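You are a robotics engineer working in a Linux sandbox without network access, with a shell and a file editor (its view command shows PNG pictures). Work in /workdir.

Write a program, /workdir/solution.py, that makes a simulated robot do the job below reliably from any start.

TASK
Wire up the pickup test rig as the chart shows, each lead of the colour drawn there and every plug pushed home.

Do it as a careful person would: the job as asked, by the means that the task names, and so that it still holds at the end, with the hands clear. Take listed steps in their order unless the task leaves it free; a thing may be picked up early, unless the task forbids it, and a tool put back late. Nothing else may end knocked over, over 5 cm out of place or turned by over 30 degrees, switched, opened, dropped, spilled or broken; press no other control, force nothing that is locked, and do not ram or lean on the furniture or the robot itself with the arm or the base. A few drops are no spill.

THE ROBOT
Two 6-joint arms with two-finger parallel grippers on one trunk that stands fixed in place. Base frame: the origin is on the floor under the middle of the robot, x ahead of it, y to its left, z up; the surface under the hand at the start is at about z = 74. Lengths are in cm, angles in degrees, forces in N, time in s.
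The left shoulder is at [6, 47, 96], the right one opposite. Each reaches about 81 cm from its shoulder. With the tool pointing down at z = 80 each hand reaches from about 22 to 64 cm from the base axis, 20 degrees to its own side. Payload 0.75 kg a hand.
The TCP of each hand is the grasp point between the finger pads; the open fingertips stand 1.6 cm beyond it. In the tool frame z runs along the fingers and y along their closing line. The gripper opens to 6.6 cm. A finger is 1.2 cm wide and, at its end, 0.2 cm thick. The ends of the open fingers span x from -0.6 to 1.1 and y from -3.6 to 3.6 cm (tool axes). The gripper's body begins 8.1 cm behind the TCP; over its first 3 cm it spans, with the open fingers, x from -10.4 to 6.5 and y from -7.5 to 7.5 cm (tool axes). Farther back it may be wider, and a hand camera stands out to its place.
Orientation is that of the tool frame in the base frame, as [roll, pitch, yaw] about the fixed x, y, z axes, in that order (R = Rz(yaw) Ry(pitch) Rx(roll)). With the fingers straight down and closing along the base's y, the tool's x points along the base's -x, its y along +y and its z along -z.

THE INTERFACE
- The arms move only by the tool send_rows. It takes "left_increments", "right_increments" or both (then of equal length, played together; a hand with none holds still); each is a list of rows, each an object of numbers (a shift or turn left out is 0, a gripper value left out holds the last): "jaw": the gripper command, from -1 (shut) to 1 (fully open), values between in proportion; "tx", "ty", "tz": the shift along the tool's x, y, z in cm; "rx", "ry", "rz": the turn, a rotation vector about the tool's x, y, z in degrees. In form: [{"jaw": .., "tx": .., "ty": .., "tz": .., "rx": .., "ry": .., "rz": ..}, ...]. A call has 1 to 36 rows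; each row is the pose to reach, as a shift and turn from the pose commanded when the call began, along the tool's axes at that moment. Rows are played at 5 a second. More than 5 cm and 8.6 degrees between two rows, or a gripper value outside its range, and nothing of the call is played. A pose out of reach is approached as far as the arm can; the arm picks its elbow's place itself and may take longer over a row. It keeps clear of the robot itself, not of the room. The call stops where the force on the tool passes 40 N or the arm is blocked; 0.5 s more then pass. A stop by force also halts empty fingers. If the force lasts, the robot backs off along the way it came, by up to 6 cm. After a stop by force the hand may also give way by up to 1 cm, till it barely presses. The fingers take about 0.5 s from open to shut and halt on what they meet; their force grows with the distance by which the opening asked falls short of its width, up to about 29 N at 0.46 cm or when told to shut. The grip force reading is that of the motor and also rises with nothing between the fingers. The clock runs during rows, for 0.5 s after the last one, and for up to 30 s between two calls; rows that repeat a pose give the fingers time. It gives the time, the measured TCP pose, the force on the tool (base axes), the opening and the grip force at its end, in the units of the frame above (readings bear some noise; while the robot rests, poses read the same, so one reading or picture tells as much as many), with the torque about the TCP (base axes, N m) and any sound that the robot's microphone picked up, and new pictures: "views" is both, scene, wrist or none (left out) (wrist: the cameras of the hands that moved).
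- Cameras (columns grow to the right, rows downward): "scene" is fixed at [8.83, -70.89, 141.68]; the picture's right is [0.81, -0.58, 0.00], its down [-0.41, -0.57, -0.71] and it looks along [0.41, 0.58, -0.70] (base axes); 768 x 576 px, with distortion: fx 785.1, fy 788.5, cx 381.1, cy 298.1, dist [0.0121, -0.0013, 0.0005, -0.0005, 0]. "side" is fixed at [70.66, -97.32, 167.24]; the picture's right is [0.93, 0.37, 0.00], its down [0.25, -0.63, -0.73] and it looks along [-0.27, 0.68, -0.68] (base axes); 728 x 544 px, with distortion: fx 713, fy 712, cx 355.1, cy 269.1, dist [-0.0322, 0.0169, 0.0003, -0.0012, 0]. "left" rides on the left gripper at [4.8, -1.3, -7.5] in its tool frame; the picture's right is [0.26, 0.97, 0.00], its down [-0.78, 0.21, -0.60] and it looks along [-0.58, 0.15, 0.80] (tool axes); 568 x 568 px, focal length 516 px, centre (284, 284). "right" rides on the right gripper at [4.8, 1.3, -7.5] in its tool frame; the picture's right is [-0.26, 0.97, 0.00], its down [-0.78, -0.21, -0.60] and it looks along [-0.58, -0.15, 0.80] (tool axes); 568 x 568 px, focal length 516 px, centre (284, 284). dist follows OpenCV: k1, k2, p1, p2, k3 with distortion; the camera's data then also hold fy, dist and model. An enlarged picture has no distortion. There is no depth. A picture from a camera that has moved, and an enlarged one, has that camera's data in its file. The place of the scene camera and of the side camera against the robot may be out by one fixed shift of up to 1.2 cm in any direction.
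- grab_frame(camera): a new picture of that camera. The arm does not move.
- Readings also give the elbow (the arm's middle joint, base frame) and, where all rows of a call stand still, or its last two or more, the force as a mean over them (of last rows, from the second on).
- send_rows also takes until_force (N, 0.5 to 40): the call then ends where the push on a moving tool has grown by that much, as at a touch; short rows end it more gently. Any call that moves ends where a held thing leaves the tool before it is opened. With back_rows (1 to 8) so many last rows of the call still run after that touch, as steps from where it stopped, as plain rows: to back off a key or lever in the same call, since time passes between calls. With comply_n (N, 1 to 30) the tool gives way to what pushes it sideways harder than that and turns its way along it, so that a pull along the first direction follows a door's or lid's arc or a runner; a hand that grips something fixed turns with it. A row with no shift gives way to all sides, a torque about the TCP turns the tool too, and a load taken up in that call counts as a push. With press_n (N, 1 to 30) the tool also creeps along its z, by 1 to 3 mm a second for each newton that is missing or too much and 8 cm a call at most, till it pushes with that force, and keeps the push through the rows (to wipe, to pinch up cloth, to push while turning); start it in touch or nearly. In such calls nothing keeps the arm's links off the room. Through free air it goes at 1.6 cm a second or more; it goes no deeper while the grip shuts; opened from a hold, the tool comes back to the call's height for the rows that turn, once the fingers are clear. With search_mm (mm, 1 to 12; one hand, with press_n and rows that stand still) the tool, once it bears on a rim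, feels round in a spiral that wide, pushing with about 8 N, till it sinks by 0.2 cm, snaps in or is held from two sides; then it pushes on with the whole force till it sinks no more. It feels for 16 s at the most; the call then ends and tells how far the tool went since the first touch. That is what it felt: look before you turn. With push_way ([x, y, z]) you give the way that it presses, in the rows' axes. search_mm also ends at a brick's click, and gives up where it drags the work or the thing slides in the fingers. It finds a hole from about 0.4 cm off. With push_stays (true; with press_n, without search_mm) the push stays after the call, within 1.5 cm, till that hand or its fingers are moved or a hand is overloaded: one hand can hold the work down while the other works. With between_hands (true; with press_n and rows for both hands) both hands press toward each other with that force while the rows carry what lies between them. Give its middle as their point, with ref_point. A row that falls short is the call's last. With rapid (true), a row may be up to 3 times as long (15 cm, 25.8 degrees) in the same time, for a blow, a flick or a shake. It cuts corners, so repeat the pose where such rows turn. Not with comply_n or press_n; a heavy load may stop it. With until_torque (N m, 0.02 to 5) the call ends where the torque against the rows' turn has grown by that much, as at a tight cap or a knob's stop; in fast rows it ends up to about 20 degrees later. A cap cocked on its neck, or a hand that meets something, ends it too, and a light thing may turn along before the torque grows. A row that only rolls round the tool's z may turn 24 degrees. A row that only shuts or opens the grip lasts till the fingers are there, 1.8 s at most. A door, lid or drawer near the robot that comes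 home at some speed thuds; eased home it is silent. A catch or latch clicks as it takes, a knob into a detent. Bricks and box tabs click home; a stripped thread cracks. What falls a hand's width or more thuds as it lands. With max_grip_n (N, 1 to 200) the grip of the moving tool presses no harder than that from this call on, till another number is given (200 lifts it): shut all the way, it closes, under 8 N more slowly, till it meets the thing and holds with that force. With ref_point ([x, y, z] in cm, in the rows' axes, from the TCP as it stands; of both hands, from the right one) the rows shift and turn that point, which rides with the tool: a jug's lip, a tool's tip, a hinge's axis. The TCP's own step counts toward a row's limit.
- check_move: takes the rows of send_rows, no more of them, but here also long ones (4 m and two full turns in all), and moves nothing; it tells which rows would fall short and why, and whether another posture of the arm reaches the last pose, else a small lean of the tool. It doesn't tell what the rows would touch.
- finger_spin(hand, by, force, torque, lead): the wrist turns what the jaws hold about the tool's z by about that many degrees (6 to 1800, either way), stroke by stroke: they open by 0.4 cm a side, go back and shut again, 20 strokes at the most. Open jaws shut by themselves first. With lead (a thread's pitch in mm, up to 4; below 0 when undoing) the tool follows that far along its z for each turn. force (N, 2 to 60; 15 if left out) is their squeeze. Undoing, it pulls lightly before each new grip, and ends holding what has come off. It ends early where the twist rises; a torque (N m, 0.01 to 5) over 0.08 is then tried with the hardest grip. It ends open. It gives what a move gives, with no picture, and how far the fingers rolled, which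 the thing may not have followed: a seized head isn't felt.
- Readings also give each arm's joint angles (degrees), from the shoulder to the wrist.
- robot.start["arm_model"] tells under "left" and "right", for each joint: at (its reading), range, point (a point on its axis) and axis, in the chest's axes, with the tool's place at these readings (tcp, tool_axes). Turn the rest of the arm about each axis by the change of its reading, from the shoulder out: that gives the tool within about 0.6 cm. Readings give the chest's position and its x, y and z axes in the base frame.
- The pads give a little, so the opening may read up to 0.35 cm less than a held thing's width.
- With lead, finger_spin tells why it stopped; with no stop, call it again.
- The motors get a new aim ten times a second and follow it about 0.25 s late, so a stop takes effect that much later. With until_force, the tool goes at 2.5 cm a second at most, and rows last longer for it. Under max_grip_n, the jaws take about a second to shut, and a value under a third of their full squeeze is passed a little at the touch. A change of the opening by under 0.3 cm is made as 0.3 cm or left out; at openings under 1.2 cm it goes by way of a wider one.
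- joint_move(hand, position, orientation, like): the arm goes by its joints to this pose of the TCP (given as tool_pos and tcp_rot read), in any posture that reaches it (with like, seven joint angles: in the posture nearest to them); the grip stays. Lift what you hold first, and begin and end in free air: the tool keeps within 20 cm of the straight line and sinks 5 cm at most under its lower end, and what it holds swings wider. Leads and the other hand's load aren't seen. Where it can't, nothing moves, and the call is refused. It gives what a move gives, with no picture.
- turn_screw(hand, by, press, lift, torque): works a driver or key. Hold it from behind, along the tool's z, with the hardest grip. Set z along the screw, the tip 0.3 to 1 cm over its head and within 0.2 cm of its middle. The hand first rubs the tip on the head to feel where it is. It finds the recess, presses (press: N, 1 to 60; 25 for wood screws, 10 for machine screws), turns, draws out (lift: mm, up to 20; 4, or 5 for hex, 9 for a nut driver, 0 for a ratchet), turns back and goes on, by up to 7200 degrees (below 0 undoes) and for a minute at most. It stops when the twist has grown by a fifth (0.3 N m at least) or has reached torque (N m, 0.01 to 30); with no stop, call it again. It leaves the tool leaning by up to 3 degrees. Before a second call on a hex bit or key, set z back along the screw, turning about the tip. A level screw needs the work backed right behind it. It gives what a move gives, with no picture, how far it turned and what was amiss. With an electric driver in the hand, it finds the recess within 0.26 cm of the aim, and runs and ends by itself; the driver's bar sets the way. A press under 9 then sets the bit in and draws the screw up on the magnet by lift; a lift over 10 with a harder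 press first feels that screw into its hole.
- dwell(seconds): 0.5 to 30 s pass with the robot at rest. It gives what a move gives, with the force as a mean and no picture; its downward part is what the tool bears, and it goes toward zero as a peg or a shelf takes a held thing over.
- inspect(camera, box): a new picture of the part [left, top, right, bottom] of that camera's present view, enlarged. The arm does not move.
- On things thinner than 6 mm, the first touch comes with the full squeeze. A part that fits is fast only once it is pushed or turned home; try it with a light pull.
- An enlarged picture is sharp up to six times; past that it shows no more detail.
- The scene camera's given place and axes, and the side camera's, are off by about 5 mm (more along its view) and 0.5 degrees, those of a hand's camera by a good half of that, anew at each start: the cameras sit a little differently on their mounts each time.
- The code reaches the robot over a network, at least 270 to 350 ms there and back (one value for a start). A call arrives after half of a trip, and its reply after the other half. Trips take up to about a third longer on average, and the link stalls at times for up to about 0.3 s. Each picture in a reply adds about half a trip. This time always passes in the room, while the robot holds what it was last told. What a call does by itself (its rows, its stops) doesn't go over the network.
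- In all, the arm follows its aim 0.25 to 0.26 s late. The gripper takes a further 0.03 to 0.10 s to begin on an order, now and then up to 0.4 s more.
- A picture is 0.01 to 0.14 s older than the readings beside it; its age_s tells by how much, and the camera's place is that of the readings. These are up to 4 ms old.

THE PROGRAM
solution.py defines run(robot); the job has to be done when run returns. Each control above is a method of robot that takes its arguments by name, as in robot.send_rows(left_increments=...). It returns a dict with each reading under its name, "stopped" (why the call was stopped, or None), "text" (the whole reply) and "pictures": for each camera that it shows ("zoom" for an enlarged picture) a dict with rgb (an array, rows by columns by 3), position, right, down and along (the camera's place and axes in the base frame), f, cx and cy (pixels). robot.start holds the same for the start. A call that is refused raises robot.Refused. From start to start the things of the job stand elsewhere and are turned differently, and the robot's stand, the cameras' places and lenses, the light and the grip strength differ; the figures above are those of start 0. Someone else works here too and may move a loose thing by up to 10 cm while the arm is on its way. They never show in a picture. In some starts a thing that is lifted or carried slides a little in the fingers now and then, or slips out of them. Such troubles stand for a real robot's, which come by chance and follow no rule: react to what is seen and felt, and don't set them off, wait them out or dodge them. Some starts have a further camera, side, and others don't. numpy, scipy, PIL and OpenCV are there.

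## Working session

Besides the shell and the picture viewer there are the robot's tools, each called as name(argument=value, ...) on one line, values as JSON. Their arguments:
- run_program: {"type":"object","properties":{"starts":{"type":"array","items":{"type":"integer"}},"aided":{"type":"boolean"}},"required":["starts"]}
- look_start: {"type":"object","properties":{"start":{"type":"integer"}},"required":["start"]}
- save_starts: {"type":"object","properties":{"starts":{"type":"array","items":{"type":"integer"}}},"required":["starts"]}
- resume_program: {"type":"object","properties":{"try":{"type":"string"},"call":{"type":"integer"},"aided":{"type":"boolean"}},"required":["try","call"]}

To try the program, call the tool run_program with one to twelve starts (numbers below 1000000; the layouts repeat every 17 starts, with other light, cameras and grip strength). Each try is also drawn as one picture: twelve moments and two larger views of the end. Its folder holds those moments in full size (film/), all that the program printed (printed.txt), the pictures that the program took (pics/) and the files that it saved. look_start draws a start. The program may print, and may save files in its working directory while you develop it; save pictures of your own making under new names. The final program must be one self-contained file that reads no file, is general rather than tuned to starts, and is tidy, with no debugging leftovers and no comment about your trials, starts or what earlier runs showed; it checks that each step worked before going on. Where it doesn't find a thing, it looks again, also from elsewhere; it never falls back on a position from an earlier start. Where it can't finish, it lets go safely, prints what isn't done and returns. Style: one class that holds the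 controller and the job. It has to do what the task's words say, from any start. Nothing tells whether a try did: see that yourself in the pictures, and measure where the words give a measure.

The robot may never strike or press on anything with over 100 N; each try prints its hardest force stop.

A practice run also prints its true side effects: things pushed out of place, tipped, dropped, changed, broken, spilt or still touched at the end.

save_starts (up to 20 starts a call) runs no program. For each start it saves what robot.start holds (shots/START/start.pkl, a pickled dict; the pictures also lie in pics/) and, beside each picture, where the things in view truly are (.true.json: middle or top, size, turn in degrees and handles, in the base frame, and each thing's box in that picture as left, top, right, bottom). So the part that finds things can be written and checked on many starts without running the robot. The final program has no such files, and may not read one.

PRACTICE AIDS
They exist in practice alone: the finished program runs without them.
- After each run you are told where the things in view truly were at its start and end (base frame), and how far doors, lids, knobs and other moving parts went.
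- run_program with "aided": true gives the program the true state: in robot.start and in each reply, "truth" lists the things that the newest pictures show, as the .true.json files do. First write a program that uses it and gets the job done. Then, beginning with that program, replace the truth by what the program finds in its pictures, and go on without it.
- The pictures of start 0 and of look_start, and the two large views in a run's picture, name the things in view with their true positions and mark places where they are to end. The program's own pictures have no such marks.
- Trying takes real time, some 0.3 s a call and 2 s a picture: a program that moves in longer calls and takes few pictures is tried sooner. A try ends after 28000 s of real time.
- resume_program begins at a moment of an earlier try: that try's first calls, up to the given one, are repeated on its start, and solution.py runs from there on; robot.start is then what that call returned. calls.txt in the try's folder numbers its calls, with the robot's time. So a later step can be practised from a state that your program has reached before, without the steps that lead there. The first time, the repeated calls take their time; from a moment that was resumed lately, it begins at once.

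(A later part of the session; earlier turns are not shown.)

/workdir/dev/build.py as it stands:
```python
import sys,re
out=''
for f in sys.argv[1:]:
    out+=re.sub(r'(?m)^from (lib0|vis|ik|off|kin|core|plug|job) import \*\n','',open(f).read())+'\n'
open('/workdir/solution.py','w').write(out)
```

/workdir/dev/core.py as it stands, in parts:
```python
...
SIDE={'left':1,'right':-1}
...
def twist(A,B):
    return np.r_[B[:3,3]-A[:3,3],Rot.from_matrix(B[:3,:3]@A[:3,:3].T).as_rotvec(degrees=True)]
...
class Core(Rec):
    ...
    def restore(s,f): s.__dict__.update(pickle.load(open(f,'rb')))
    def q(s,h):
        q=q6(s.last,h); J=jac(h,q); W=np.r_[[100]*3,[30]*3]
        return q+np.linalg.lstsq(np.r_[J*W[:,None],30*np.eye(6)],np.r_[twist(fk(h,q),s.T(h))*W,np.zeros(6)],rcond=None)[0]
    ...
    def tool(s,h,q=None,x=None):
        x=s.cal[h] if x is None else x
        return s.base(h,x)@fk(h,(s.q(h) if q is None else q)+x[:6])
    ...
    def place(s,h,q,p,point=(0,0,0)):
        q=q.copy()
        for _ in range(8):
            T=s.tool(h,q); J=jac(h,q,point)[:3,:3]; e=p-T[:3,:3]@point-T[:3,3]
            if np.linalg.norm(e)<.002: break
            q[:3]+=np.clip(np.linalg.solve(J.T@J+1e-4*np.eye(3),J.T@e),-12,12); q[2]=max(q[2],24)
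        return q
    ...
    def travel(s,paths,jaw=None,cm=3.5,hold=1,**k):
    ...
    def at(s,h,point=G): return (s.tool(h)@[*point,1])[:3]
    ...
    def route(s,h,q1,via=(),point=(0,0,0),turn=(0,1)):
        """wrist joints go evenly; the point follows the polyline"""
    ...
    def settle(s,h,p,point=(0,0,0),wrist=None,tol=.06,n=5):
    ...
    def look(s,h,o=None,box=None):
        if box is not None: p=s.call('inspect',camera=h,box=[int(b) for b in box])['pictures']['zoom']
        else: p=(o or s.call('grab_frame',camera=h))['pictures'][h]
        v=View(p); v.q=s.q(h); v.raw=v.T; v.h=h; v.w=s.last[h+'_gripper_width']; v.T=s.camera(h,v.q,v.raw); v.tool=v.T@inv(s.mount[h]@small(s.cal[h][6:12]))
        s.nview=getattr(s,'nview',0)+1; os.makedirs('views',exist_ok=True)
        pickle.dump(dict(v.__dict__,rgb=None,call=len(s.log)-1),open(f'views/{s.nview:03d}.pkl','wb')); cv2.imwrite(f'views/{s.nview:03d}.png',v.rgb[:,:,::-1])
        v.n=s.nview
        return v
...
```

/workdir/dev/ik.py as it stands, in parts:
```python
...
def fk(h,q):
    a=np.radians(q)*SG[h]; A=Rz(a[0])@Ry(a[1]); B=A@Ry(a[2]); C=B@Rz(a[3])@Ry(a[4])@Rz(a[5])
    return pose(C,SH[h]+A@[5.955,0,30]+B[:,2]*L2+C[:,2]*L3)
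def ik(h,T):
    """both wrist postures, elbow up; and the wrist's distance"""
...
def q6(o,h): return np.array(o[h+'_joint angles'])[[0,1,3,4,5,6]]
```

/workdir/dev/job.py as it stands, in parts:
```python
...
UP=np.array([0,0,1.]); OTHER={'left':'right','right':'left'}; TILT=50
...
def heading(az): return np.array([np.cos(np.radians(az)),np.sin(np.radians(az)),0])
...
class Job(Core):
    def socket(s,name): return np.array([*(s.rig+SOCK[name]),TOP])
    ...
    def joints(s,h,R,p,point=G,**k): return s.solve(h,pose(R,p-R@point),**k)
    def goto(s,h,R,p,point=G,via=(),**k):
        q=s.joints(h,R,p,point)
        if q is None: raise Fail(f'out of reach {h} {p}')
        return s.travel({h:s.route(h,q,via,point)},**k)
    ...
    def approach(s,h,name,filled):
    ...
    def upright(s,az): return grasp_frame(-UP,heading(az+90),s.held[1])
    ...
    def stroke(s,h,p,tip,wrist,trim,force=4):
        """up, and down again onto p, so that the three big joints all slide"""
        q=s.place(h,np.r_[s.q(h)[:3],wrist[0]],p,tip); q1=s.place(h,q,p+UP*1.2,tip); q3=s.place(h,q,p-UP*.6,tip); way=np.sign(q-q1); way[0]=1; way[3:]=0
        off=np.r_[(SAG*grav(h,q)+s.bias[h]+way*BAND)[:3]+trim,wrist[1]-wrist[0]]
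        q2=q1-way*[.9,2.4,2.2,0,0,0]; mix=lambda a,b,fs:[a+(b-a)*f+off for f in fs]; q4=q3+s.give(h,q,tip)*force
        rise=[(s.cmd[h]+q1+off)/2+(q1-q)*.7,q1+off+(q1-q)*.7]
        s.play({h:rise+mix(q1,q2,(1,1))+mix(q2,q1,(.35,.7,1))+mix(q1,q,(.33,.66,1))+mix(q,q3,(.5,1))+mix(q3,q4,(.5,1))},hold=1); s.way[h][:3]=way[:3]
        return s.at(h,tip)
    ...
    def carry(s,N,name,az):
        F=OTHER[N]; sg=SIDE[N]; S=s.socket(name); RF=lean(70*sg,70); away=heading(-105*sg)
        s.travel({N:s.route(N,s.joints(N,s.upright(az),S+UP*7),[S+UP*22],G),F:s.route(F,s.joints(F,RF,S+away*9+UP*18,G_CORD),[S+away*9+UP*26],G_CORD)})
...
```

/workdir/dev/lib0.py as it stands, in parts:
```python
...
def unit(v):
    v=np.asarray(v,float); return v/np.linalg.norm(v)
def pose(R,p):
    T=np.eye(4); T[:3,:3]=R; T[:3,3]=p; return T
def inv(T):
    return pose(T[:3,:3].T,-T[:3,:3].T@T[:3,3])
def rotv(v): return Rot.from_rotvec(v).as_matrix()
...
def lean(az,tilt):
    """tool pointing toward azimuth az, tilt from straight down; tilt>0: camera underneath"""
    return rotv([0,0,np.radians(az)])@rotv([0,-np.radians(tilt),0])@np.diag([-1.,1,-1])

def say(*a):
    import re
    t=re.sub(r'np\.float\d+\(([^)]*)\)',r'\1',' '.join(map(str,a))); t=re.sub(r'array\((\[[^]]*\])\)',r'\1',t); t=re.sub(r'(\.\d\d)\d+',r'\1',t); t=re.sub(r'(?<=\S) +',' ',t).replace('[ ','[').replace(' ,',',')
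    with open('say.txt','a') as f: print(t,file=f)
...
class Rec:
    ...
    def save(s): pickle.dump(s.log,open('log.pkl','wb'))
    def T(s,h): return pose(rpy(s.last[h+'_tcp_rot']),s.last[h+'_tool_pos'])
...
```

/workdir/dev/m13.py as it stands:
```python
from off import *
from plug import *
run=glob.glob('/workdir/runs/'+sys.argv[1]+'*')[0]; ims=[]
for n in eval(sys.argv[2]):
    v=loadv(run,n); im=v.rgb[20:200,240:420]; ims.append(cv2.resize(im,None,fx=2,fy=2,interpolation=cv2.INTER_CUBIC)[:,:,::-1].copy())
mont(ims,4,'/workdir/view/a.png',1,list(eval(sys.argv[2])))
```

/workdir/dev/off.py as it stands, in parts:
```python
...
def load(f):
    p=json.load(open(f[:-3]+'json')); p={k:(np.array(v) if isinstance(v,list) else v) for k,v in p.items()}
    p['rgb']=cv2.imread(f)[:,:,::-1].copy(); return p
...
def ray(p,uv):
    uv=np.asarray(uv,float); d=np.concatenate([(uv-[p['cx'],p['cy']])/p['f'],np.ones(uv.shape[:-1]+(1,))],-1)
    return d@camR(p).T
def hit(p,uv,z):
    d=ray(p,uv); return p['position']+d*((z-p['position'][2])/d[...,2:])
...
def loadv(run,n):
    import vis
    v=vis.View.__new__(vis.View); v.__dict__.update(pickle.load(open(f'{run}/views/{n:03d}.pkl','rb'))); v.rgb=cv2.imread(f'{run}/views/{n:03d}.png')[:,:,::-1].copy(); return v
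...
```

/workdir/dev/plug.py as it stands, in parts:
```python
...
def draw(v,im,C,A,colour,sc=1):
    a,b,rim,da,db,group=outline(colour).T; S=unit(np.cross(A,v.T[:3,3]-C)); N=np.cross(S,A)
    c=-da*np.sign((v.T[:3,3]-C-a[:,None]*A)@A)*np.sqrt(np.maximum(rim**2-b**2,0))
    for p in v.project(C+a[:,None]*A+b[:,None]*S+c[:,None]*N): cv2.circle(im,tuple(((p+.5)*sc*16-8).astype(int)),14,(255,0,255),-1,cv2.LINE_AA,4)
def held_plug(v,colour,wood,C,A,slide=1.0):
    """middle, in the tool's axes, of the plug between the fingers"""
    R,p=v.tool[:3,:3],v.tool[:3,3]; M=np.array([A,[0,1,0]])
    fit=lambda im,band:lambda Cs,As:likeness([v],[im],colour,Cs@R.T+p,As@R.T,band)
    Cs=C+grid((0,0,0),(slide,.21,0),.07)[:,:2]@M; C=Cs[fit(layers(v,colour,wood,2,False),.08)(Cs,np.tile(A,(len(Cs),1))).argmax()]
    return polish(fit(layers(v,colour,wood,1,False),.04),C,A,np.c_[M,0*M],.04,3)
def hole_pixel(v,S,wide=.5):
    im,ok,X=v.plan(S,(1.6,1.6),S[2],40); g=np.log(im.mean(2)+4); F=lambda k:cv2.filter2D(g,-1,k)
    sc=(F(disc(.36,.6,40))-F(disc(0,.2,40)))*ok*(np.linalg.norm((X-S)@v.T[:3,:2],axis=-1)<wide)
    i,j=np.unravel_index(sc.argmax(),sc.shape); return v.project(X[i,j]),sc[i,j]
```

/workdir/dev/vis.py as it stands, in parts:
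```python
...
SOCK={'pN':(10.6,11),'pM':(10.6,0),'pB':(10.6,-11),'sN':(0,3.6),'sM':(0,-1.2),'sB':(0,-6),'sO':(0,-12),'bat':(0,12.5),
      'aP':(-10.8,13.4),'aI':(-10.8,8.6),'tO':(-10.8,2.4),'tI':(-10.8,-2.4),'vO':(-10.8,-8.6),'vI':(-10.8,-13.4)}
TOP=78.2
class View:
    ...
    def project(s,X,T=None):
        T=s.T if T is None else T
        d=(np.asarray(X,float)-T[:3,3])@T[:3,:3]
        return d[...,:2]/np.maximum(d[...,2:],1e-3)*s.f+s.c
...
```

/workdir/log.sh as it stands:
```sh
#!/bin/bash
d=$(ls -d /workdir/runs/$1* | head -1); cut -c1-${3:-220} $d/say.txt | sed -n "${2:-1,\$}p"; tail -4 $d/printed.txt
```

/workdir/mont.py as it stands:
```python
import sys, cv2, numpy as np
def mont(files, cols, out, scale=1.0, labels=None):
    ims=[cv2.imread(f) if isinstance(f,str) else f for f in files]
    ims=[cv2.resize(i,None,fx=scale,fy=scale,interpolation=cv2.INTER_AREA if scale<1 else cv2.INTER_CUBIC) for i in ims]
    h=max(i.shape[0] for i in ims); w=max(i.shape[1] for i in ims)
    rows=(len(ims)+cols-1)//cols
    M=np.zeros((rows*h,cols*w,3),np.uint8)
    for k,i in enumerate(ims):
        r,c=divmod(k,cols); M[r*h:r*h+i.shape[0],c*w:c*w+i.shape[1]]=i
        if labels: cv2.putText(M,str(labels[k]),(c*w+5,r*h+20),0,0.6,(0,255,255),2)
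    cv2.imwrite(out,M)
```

View /workdir/view/a.png

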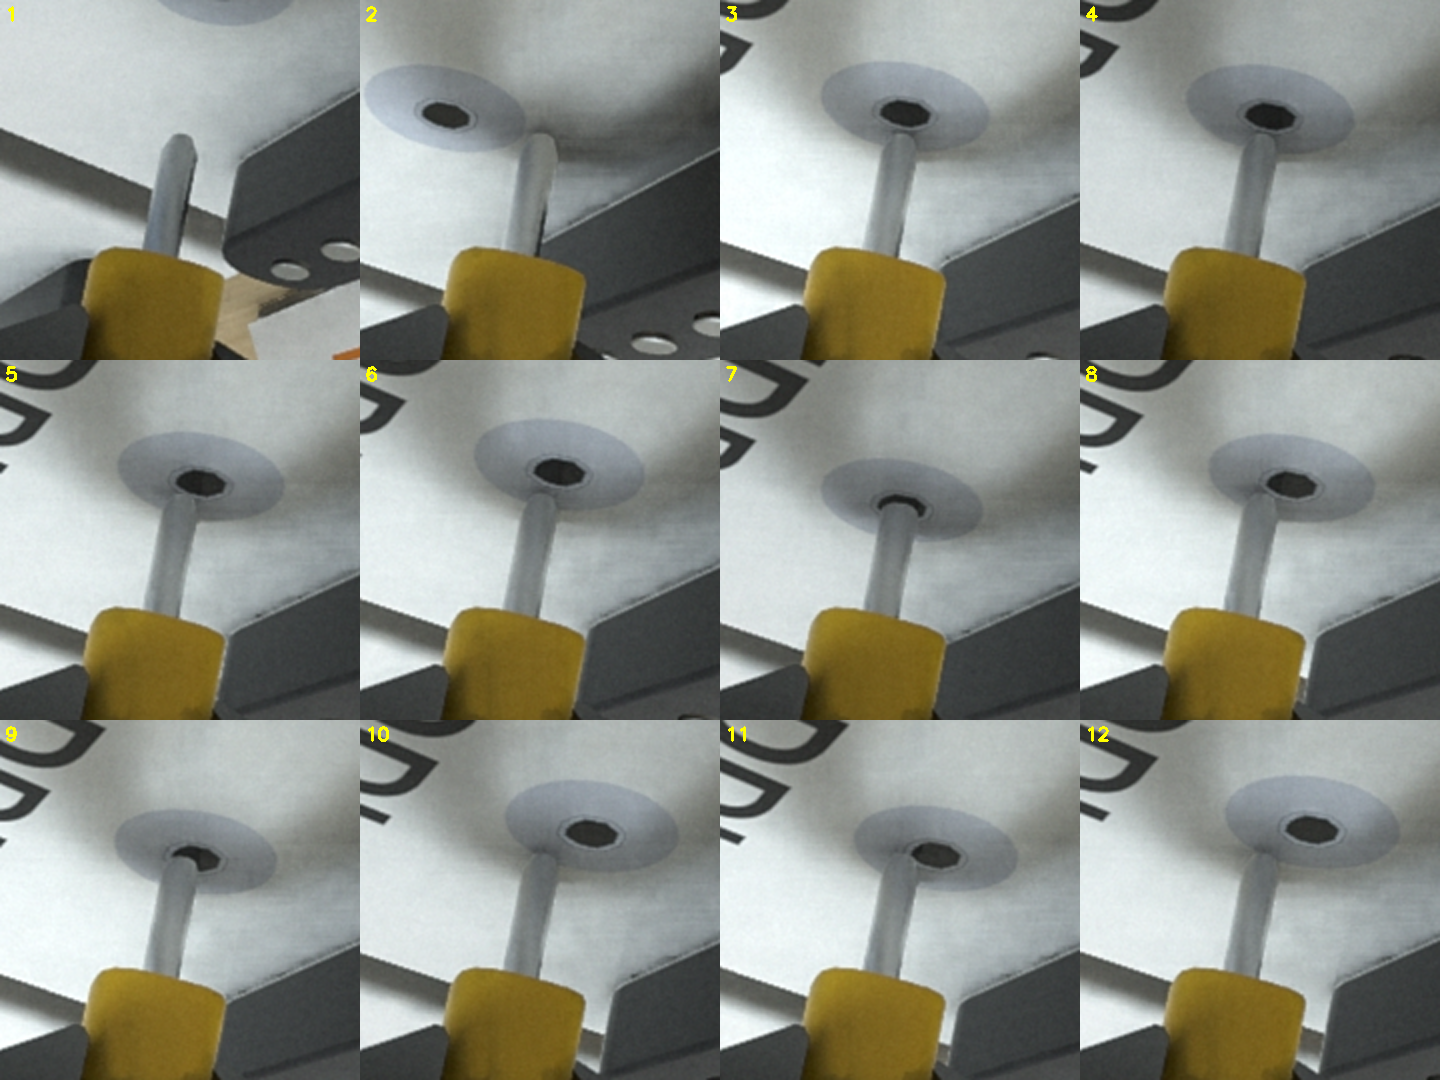

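```bash
cd /workdir/dev; cat > m14.py <<'EOF'
from off import *
from plug import *
st=pickle.load(open('/workdir/runs/013_start0/cord_pM.pkl','rb')); C0,A0=st['memo']['held']; ims=[]
for run,n,C,A in (('018',1,C0,A0),('018',2,C0,A0),('017',13,np.array([.29,0,1.22]),unit([.77,0,.64])),('017',12,np.array([.29,0,1.22]),unit([.77,0,.64]))):
    v=loadv(glob.glob(f'/workdir/runs/{run}*')[0],n)
    C,A,sc=held_plug(v,'yellow',st['wood']['left'],C,A); R,p=v.tool[:3,:3],v.tool[:3,3]
    im=cv2.resize(v.rgb,None,fx=3,fy=3,interpolation=cv2.INTER_CUBIC); draw(v,im,R@C+p,R@A,'yellow',3)
    t=v.project(R@(C+A*2.7)+p); print(C,A,t); cv2.circle(im,tuple((t*3+1).astype(int)),3,(255,0,0),-1)
    ims.append(im[180:1140,720:1100,::-1].copy())
mont(ims,4,'/workdir/view/a.png',1)
EOF
python3 m14.py
```

```text
[ 0.237 -0.03   1.081] [0.763 0.    0.647] [332.527  88.286]
[ 0.237 -0.02   1.081] [0.763 0.    0.647] [333.037  88.426]
[-0.002  0.02   0.977] [0.769 0.    0.639] [331.924 102.711]
[-0.01   0.03   0.971] [0.769 0.    0.639] [332.332 103.356]
```

View /workdir/view/a.png

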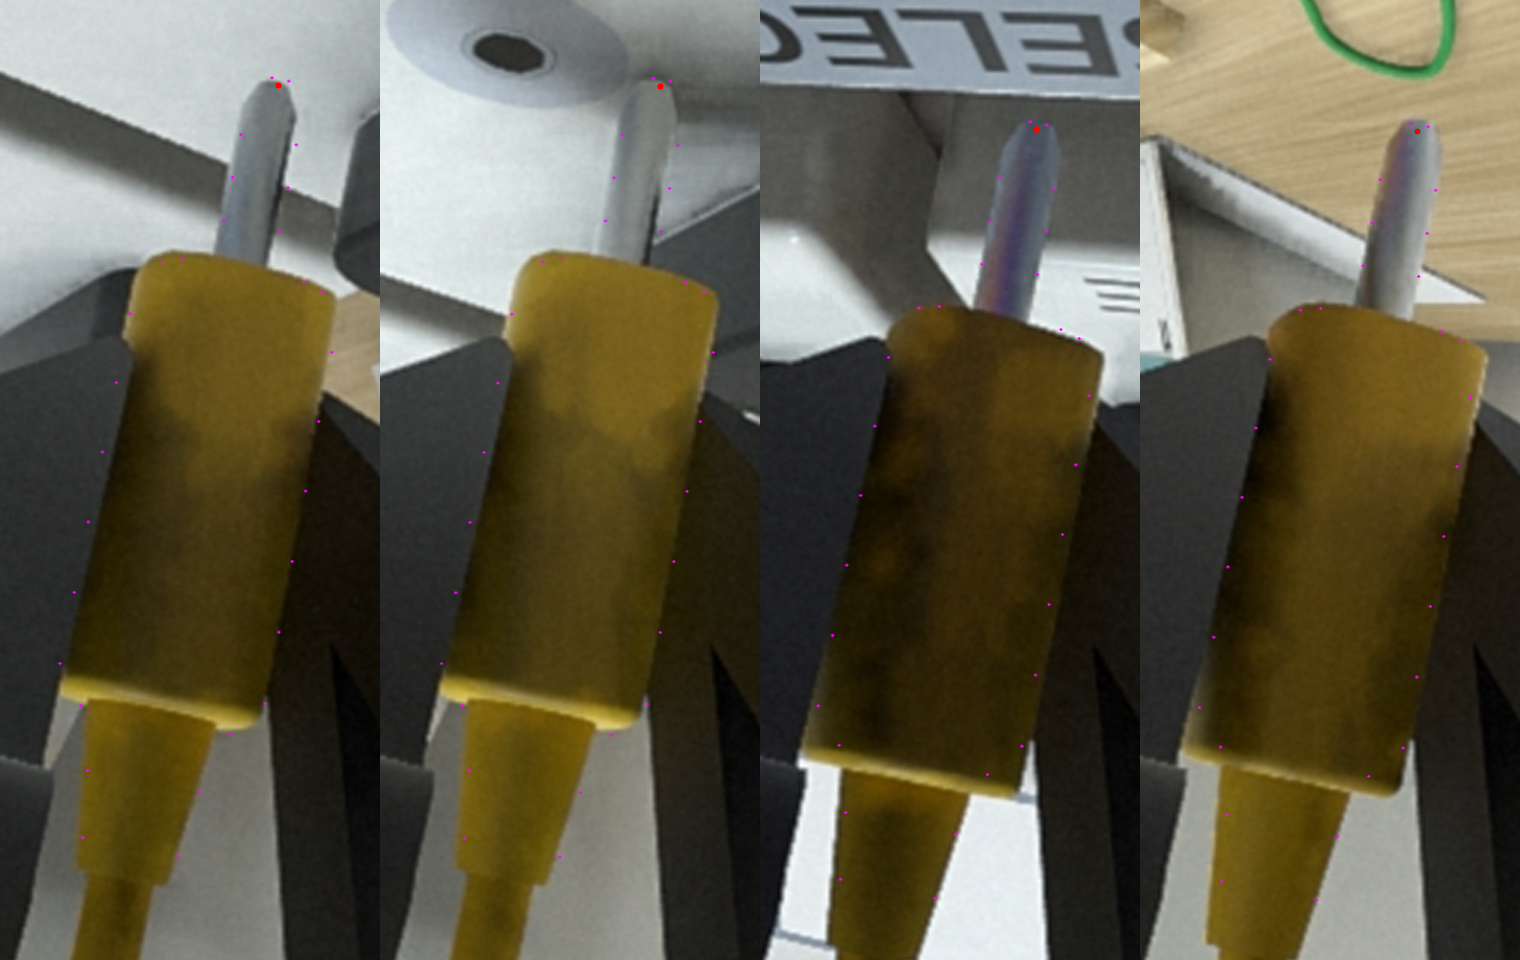

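```bash
cd /workdir/dev; cat > m15.py <<'EOF'
from off import *
from plug import *
from job import *
st=pickle.load(open('/workdir/runs/013_start0/cord_pM.pkl','rb')); C0,A0=st['memo']['held']; ims=[]
S=np.array([*(st['rig']+SOCK['pM']),TOP]); tip=np.array([0.237,-0.03,1.081])+2.7*A0
for n in range(1,13):
    v=loadv('/workdir/runs/018_start0',n); P=(v.tool@[*tip,1])[:3]
    uv,sc=hole_pixel(v,S,.6); H=v.hit(uv,P[2]); d=unit(v.ray(uv)); al=unit(d*[1,1,0]); ac=np.cross(UP,al); loc=lambda e:np.array([e@al,e@ac,e[2]])
    print(n,uv,round(sc,2),'P',loc(P-S),'H',loc(H-S),'H on TOP',loc(v.hit(uv,TOP)-S),'err',loc(P-H)[:2],np.degrees(np.arccos(-d[2])).round(1))
EOF
python3 m15.py
```

```text
1 [348.343   9.518] 1.15 P [ 0.187 -0.066  1.438] H [-2.192 -0.068  1.438] H on TOP [-0.031 -0.068  0.   ] err [2.378 0.002] 56.4
2 [282.642  77.765] 1.09 P [ 0.16   0.879 -0.106] H [ 0.184 -0.071 -0.106] H on TOP [-0.025 -0.071  0.   ] err [-0.024  0.949] 63.1
3 [332.871  76.75 ] 1.14 P [ 0.536 -0.015 -0.098] H [ 0.11  -0.047 -0.098] H on TOP [-0.077 -0.047  0.   ] err [0.426 0.032] 62.4
4 [334.548  77.536] 1.17 P [ 0.483 -0.07  -0.087] H [ 0.078 -0.07  -0.087] H on TOP [-0.087 -0.07   0.   ] err [ 0.405 -0.001] 62.2
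5 [338.974  81.128] 1.09 P [ 0.419 -0.174 -0.095] H [ 0.115 -0.08  -0.095] H on TOP [-0.065 -0.08   0.   ] err [ 0.304 -0.094] 62.3
6 [339.403  75.656] 1.14 P [ 0.657 -0.141 -0.112] H [ 0.156 -0.057 -0.112] H on TOP [-0.055 -0.057  0.   ] err [ 0.501 -0.084] 62.1
7 [330.262  91.796] 0.57 P [ 0.14  -0.031 -0.202] H [ 0.288 -0.06  -0.202] H on TOP [-0.11 -0.06  0.  ] err [-0.148  0.029] 63.1
8 [344.245  81.954] 0.98 P [ 0.438 -0.272 -0.102] H [ 0.13  -0.079 -0.102] H on TOP [-0.066 -0.079  0.   ] err [ 0.308 -0.193] 62.5
9 [338.42   88.434] 0.79 P [ 0.199 -0.144 -0.137] H [ 0.166 -0.035 -0.137] H on TOP [-0.1   -0.035  0.   ] err [ 0.033 -0.109] 62.6
10 [354.77   76.455] 0.9 P [ 0.729 -0.447 -0.129] H [ 0.175 -0.078 -0.129] H on TOP [-0.067 -0.078  0.   ] err [ 0.554 -0.369] 62.0
11 [346.894  87.277] 0.89 P [ 0.241 -0.328 -0.106] H [ 0.116 -0.068 -0.106] H on TOP [-0.089 -0.068  0.   ] err [ 0.126 -0.26 ] 62.5
12 [355.637  74.809] 0.92 P [ 0.779 -0.436 -0.119] H [ 0.167 -0.056 -0.119] H on TOP [-0.056 -0.056  0.   ] err [ 0.612 -0.38 ] 61.9
```

```bash
cd /workdir/dev; cat > m16.py <<'EOF'
from off import *
from core import *
log=pickle.load(open('/workdir/runs/017_start0/log.pkl','rb'))
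s=Core.__new__(Core); s.last={}; st=pickle.load(open('/workdir/runs/013_start0/cord_pM.pkl','rb'))
for i,(n,k,o) in enumerate(log):
    s.last.update(o)
    if i%6==0 or n=='grab_frame' and i<30:
        h='left'; q=q6(s.last,h); T=s.T(h); ex=''
        if 'left' in o['pictures']:
            p=o['pictures']['left']; Tc=pose(np.array([p['right'],p['down'],p['along']]).T,p['position']); ex=twist(T,Tc@inv(st['mount'][h]))
        print(i,n,'left_tool_pos' in o,twist(fk(h,q),T),twist(fk(h,s.q(h)),T)[:3],ex)
EOF
python3 m16.py
```

```text
0 start True [ 0.021  0.028  0.026 -0.105  0.019  0.062] [-0.     0.006 -0.003] 
4 grab_frame False [ 0.037  0.    -0.003 -0.049  0.051  0.111] [ 0.007 -0.009 -0.002] [-0.028 -0.142  0.111 -0.061  0.128 -0.03 ]
6 send_rows True [ 0.041  0.011  0.023 -0.052 -0.107  0.049] [ 0.     0.001 -0.003] 
9 grab_frame False [-0.02  -0.047  0.08  -0.009 -0.005 -0.002] [-0.001 -0.005  0.007] [-0.045 -0.183  0.086 -0.081  0.119 -0.095]
11 grab_frame False [-0.047 -0.026 -0.064  0.029  0.094 -0.   ] [ 0.    -0.006 -0.003] [-0.016 -0.174  0.122 -0.052  0.091 -0.069]
12 send_rows True [-0.006 -0.023  0.004 -0.048  0.064  0.004] [ 0.005 -0.006 -0.001] 
15 grab_frame False [-0.027 -0.022 -0.055 -0.055  0.146  0.062] [ 0.002 -0.007 -0.004] [-0.026 -0.155  0.146 -0.027  0.044 -0.05 ]
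18 send_rows True [-0.044 -0.062  0.02  -0.084  0.087 -0.037] [ 0.003 -0.008 -0.001] 
19 grab_frame False [-0.044 -0.062  0.02  -0.084  0.087 -0.037] [ 0.003 -0.008 -0.001] [-0.035 -0.16   0.061 -0.028  0.116 -0.028]
22 grab_frame False [-0.064 -0.025 -0.083  0.06   0.056  0.075] [-0.009 -0.004 -0.003] [-0.011 -0.15   0.117 -0.081  0.133 -0.138]
24 send_rows True [-0.023 -0.028 -0.016 -0.062 -0.04  -0.011] [-0.003 -0.001 -0.006] 
25 grab_frame False [-0.023 -0.028 -0.016 -0.062 -0.04  -0.011] [-0.003 -0.001 -0.006] [-0.015 -0.148  0.123  0.021  0.137 -0.081]
28 grab_frame False [-0.056 -0.05  -0.064  0.007  0.164 -0.054] [ 0.003 -0.008 -0.001] 
30 send_rows True [-0.006 -0.008  0.025 -0.024  0.012  0.029] [-0.003 -0.     0.003] [-0.006 -0.182  0.09  -0.063  0.097 -0.083]
36 send_rows True [ 0.035  0.038 -0.072  0.013  0.075  0.036] [ 0.004  0.002 -0.005] 
42 send_rows True [-0.017 -0.015 -0.036 -0.053  0.021 -0.029] [ 0.001 -0.002 -0.007] 
48 send_rows True [ 0.045  0.021 -0.012  0.001 -0.026  0.104] [ 0.003 -0.005 -0.004] 
54 send_rows True [ 0.018 -0.047  0.019 -0.079 -0.016 -0.045] [ 0.009 -0.011 -0.006] 
60 grab_frame False [-0.021 -0.048  0.034 -0.077 -0.054 -0.004] [-0.001 -0.006 -0.003] [ 0.022 -0.08   0.14  -0.055  0.025 -0.069]
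66 send_rows True [-0.03  -0.013  0.012 -0.072 -0.033  0.031] [-0.007  0.004 -0.002] 
72 send_rows True [-0.031  0.02  -0.055  0.081 -0.027 -0.041] [-0.005  0.006 -0.002] 
78 grab_frame False [-0.035  0.009 -0.052 -0.019 -0.029  0.041] [-0.008  0.004 -0.006] [ 0.067 -0.122  0.098 -0.073  0.114 -0.093]
```

```bash
cd /workdir/dev; sed -i 's/v.tool=v.T@inv(s.mount\[h\]@small(s.cal\[h\]\[6:12\]))/v.tool=s.tool(h,v.q)/' core.py; cat > m17.py <<'EOF'
from off import *
from core import *
log=pickle.load(open('/workdir/runs/018_start0/log.pkl','rb'))
s=Core.__new__(Core); s.last={}; h='left'
st=pickle.load(open('/workdir/runs/013_start0/cord_pM.pkl','rb')); T=fk(h,st['cmd'][h])
for i,(n,k,o) in enumerate(log):
    s.last.update(o)
    if n=='send_rows' and 'left_increments' in k:
        r=k['left_increments'][-1]; T=T@pose(rotv(np.radians([r['rx'],r['ry'],r['rz']])),[r['tx'],r['ty'],r['tz']])
        q=s.q(h); c=min(ik(h,T)[0],key=lambda a:np.abs(a-q).sum())
        print(i,'q',q,'c-q',c-q,s.last['left_contact_force'],s.last['left_ft_torque'])
EOF
python3 m17.py
```

```text
2 q [ 41.711  53.829  54.509  48.702  35.876 -61.606] c-q [-0.319 -0.244 -0.82  -0.276  0.387  0.519] [0.6, 0.4, 1.9] [0.12, 0.03, -0.14]
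3 q [ 41.168  57.576  53.189  50.644  35.214 -64.066] c-q [-0.193 -0.692 -0.502  0.578 -0.614 -0.41 ] [-7.3, 5.9, 3.3] [0.08, 0.02, -0.12]
5 q [ 40.702  60.027  50.998  49.515  34.891 -63.987] c-q [-0.14   0.331 -0.051 -0.264  0.054 -0.529] [-8.3, 7.2, 10.7] [-0.07, 0.0, 0.09]
7 q [ 41.42   60.07   51.066  50.123  34.79  -64.794] c-q [-0.006  0.5   -0.246 -0.871  0.153  0.278] [0.3, 0.8, 10.7] [0.09, 0.12, -0.12]
9 q [ 41.473  59.993  51.09   49.718  34.849 -64.082] c-q [-0.028  0.415  0.007 -0.464  0.092 -0.435] [-7.8, 7.0, 10.8] [-0.07, -0.01, 0.17]
11 q [ 41.488  59.821  51.38   49.928  34.978 -64.367] c-q [ 0.019  0.486 -0.11  -0.673 -0.038 -0.15 ] [-6.9, 5.2, 11.5] [-0.09, 0.03, 0.09]
13 q [ 41.59   60.285  50.607  49.712  34.874 -64.068] c-q [-0.001  0.382  0.045 -0.46   0.071 -0.448] [-8.9, 7.9, 12.0] [-0.04, -0.03, 0.14]
15 q [ 41.294  59.637  51.809  49.933  35.191 -64.261] c-q [ 0.203  0.306  0.087 -0.675 -0.256 -0.257] [-5.3, 6.6, 13.4] [0.1, 0.22, -0.1]
17 q [ 41.527  59.704  51.721  50.442  34.751 -64.677] c-q [ 0.093  0.461 -0.207 -1.186  0.187  0.16 ] [-5.6, 4.7, 12.5] [-0.07, 0.04, 0.07]
19 q [ 41.442  59.475  51.979  49.522  34.982 -63.793] c-q [ 0.13   0.353  0.114 -0.263 -0.049 -0.726] [-5.3, 6.4, 11.6] [0.02, 0.02, 0.15]
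21 q [ 41.716  60.332  50.627  50.211  35.014 -64.6  ] c-q [ 0.034  0.319  0.052 -0.96  -0.07   0.085] [-3.4, 2.7, 9.8] [-0.14, 0.0, 0.04]
23 q [ 41.562  59.411  52.122  49.915  34.886 -64.288] c-q [ 0.054  0.449 -0.085 -0.656  0.048 -0.231] [-7.3, 7.7, 13.0] [-0.02, 0.09, 0.05]
25 q [ 41.834  60.388  50.504  49.909  34.799 -64.306] c-q [-0.138  0.346  0.032 -0.659  0.146 -0.209] [-1.9, 2.3, 9.7] [-0.17, -0.15, 0.16]
```

```bash
cd /workdir/dev && cat > e15.py <<'EOF'
def run(robot):
    s=Job(robot); s.restore('/workdir/runs/013_start0/cord_pM.pkl'); s.held=s.memo['held']; s.dangle=s.memo['dangle']; h=N='left'; F='right'; colour='yellow'
    aF=70; RF=lean(aF,70)
    s.goto(F,RF,s.at(F,G_CORD)-heading(aF)*9+UP*9,G_CORD,via=[s.at(F,G_CORD)-heading(aF)*9])
    for name in ('pM','sM'):
        az=s.approach(N,name,[]); s.carry(N,name,az)
        S=s.socket(name); C,A=s.held; pin=1.4; tip=C+A*(1.3+pin); R=s.upright(az)
        q=s.joints(h,R,S+UP*1.3,tip); s.travel({h:s.route(h,q,[S+UP*3],tip)},cm=2); s.settle(h,S+UP*1.3,tip,q[3:],.4,1); v=s.look(h)
        C,A,sc=held_plug(v,colour,s.wood[h],C,A); say('  in hand',v.n,C-s.held[0],sc); s.held=C,A; tip=C+A*(1.3+pin)
        uv,sc=hole_pixel(v,S); o,d=v.T[:3,3],unit(v.ray(uv)); S1=o+d*((S-o)@d); say('  hole',S1-S,sc)
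        wrist=s.q(h)[3:],s.cmd[h][3:].copy(); along=unit(d*[1,1,0]); across=np.cross(UP,along); trim=np.zeros(3)
        aim=S1+across*.9*SIDE[h]; P=s.stroke(h,aim,tip,wrist,trim,2); v=s.look(h); errs=[aim-P]
        uv,sc=hole_pixel(v,S1); H=v.hit(uv,P[2]); loc=lambda e:np.array([e@along,e@across,e[2]]); say('  ref',v.n,'stroke err',loc(aim-P),'hole',loc(H-S1),sc)
        shift=errs[0]*[1,1,0]*.5
        for k in range(16):
            f=(0,2,5)[k%3]; P=s.stroke(h,H+shift,tip,wrist,trim,f); say('  try',f,'got',loc(P-H),s.last[h+'_contact_force'])
            if P[2]>H[2]-.15: shift=shift+(H-P)*[1,1,0]*.3
            if k<6: s.look(h)
        s.travel({N:s.route(N,s.place(N,s.q(N),s.at(N)+UP*7,G),[],G)},cm=1.5)
    s.save()
EOF
python3 build.py lib0.py ik.py vis.py plug.py core.py job.py e15.py
```

```text
(no output)
```

resume_program(try="013_start0", call=48)

```text
start 0: the program ran to its end; ended at 308 s after 57 calls; force stops 0; side effects: tr middle lead b is still touched; tr middle lead is still touched; picture: runs/019_start0/film.png
truly, at the start (base frame, cm): blue lead middle [56.1, 25.7, 74.3]; blue plug middle [57.3, 16.3, 74.6], turned 131.0 degrees; blue plug middle [53.3, 16.6, 74.6], turned 42.0 degrees; yellow lead middle [49.8, 27.4, 74.3]; yellow plug middle [48.3, 18.0, 74.6], turned 95.0 degrees; yellow plug middle [44.5, 19.4, 74.6], turned 102.0 degrees; red lead middle [38.0, 26.2, 74.3]; red plug middle [38.4, 16.9, 74.6], turned 130.0 degrees; red plug middle [34.5, 17.6, 74.6], turned 126.0 degrees; black lead middle [24.3, 25.5, 74.3]; black plug middle [26.7, 16.2, 74.6], turned 141.0 degrees; black plug middle [22.7, 16.1, 74.6], turned 122.0 degrees; green lead middle [58.6, -40.0, 74.3]; green plug middle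 [54.9, -31.2, 74.6], turned 82.0 degrees; green plug middle [51.7, -33.5, 74.6], turned 170.0 degrees; black lead middle [44.2, -41.9, 74.3]
truly, at the end (base frame, cm): blue lead middle [56.1, 25.7, 74.3]; blue plug middle [57.3, 16.3, 74.6], turned 131.0 degrees; blue plug middle [53.3, 16.6, 74.6], turned 46.0 degrees; yellow lead middle [43.1, -11.9, 95.0]; yellow plug middle [38.8, -16.7, 88.1], turned 114.0 degrees; yellow plug middle [41.4, -8.0, 87.3], turned 153.0 degrees; red lead middle [38.0, 26.2, 74.3]; red plug middle [38.4, 16.9, 74.6], turned 130.0 degrees; red plug middle [34.5, 17.6, 74.6], turned 126.0 degrees; black lead middle [24.3, 25.5, 74.3]; black plug middle [26.7, 16.2, 74.6], turned 141.0 degrees; black plug middle [22.7, 16.1, 74.6], turned 122.0 degrees; green lead middle [58.6, -40.0, 74.3]; green plug middle [54.9, -31.2, 74.6], turned 82.0 degrees; green plug middle [51.7, -33.5, 74.6], turned 170.0 degrees; black lead middle [44.2, -41.9, 74.3]
```

```bash
/workdir/log.sh 019
```

```text
  approach pM (29.01, -74.73, 2, [41.23, 60.06, 54.54, 55.88, 32.15, -70.02])
  settle [0.11]
  in hand 1 [-0.08 -0.13 -0.06] 0.53
  hole [-0.06 -0.02 -0.02] 1.15
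  ref 2 stroke err [-0.2 -0.32 0.06] hole [0.12 -0.02 -0.06] 1.13
  try 0 got [0.09 0.29 0. ] [-7.4, 6.8, 5.4]
  try 2 got [-0.06 0.16 -0.05] [-10.9, 9.5, 10.7]
  try 5 got [-0.19 0.06 -0.75] [-3.1, 1.3, 7.7]
  try 0 got [-0.31 0.11 -0.68] [-11.5, 13.1, 6.5]
  try 2 got [0.1 0.3 -0.03] [-4.3, 4.8, 7.4]
  try 5 got [0.01 0.06 -0.03] [-5.3, 3.8, 12.7]
  try 0 got [0.08 0.06 -0.01] [-8.4, 8.3, 6.7]
  try 2 got [-0.02 -0.03 -0.04] [-4.7, 4.4, 7.1]
  try 5 got [-0.02 -0.01 -0.05] [-3.5, 2.3, 11.4]
  try 0 got [0.13 0.11 -0.02] [-8.1, 8.1, 5.9]
  try 2 got [-0. 0.04 -0.02] [-7.5, 7.1, 9.0]
  try 5 got [-0.08 0.1 -0.01] [-5.9, 4.8, 12.4]
  try 0 got [-0.13 -0.06 -0. ] [-6.2, 6.4, 4.8]
  try 2 got [0.06 0.08 -0.04] [-7.8, 7.2, 8.6]
  try 5 got [0.04 -0.09 -0.04] [-5.9, 4.1, 12.1]
  try 0 got [0.02 -0.05 -0.01] [-7.8, 7.7, 5.9]
  approach sM (28.63, -27.64, 2, [64.86, 50.43, 74.42, -65.69, 31.38, 93.24])
  settle [0.14]
  in hand 9 [0.02 0.05 0.02] 0.54
  hole [-0.04 -0.12 0.01] 1.02
  ref 10 stroke err [0.09 0.32 0.1 ] hole [0.16 -0.02 -0.1 ] 0.48
  try 0 got [0.04 -0.03 -0.01] [-3.6, 8.2, 6.3]
  try 2 got [0.04 -0.07 -0. ] [-3.1, 6.1, 7.0]
  try 5 got [0.07 -0.02 -0.02] [-1.4, 5.6, 9.9]
  try 0 got [-0.03 -0.27 0.01] [-3.6, 7.4, 4.8]
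  try 2 got [0.06 -0.05 -0. ] [-2.6, 5.5, 8.5]
  try 5 got [-0.03 -0.03 -0.01] [-1.6, 4.4, 10.3]
  try 0 got [0.09 -0.01 0.01] [-2.7, 5.7, 4.6]
  try 2 got [0.03 0.02 -0.01] [-0.8, 3.7, 6.7]
  try 5 got [0. -0.02 -0.03] [-3.1, 6.6, 13.0]
  try 0 got [0.06 -0.04 0. ] [-3.9, 8.2, 4.4]
  try 2 got [-0.02 0.05 0.01] [-3.8, 8.9, 7.0]
  try 5 got [-0.03 0.02 -0.01] [-2.1, 5.7, 11.2]
  try 0 got [-0.02 0.03 0.01] [-3.7, 7.2, 6.6]
  try 2 got [-0.07 -0.24 -0.03] [-3.4, 8.5, 7.6]
  try 5 got [-0.05 0.01 -0. ] [-2.4, 6.1, 12.1]
  try 0 got [0.17 0.06 -0.01] [-3.3, 7.9, 4.5]
```

```bash
cd /workdir/dev; python3 m13.py 019 '[2,3,4,5,6,8,9,10,11,12,13,16]'
```

```text
(no output)
```

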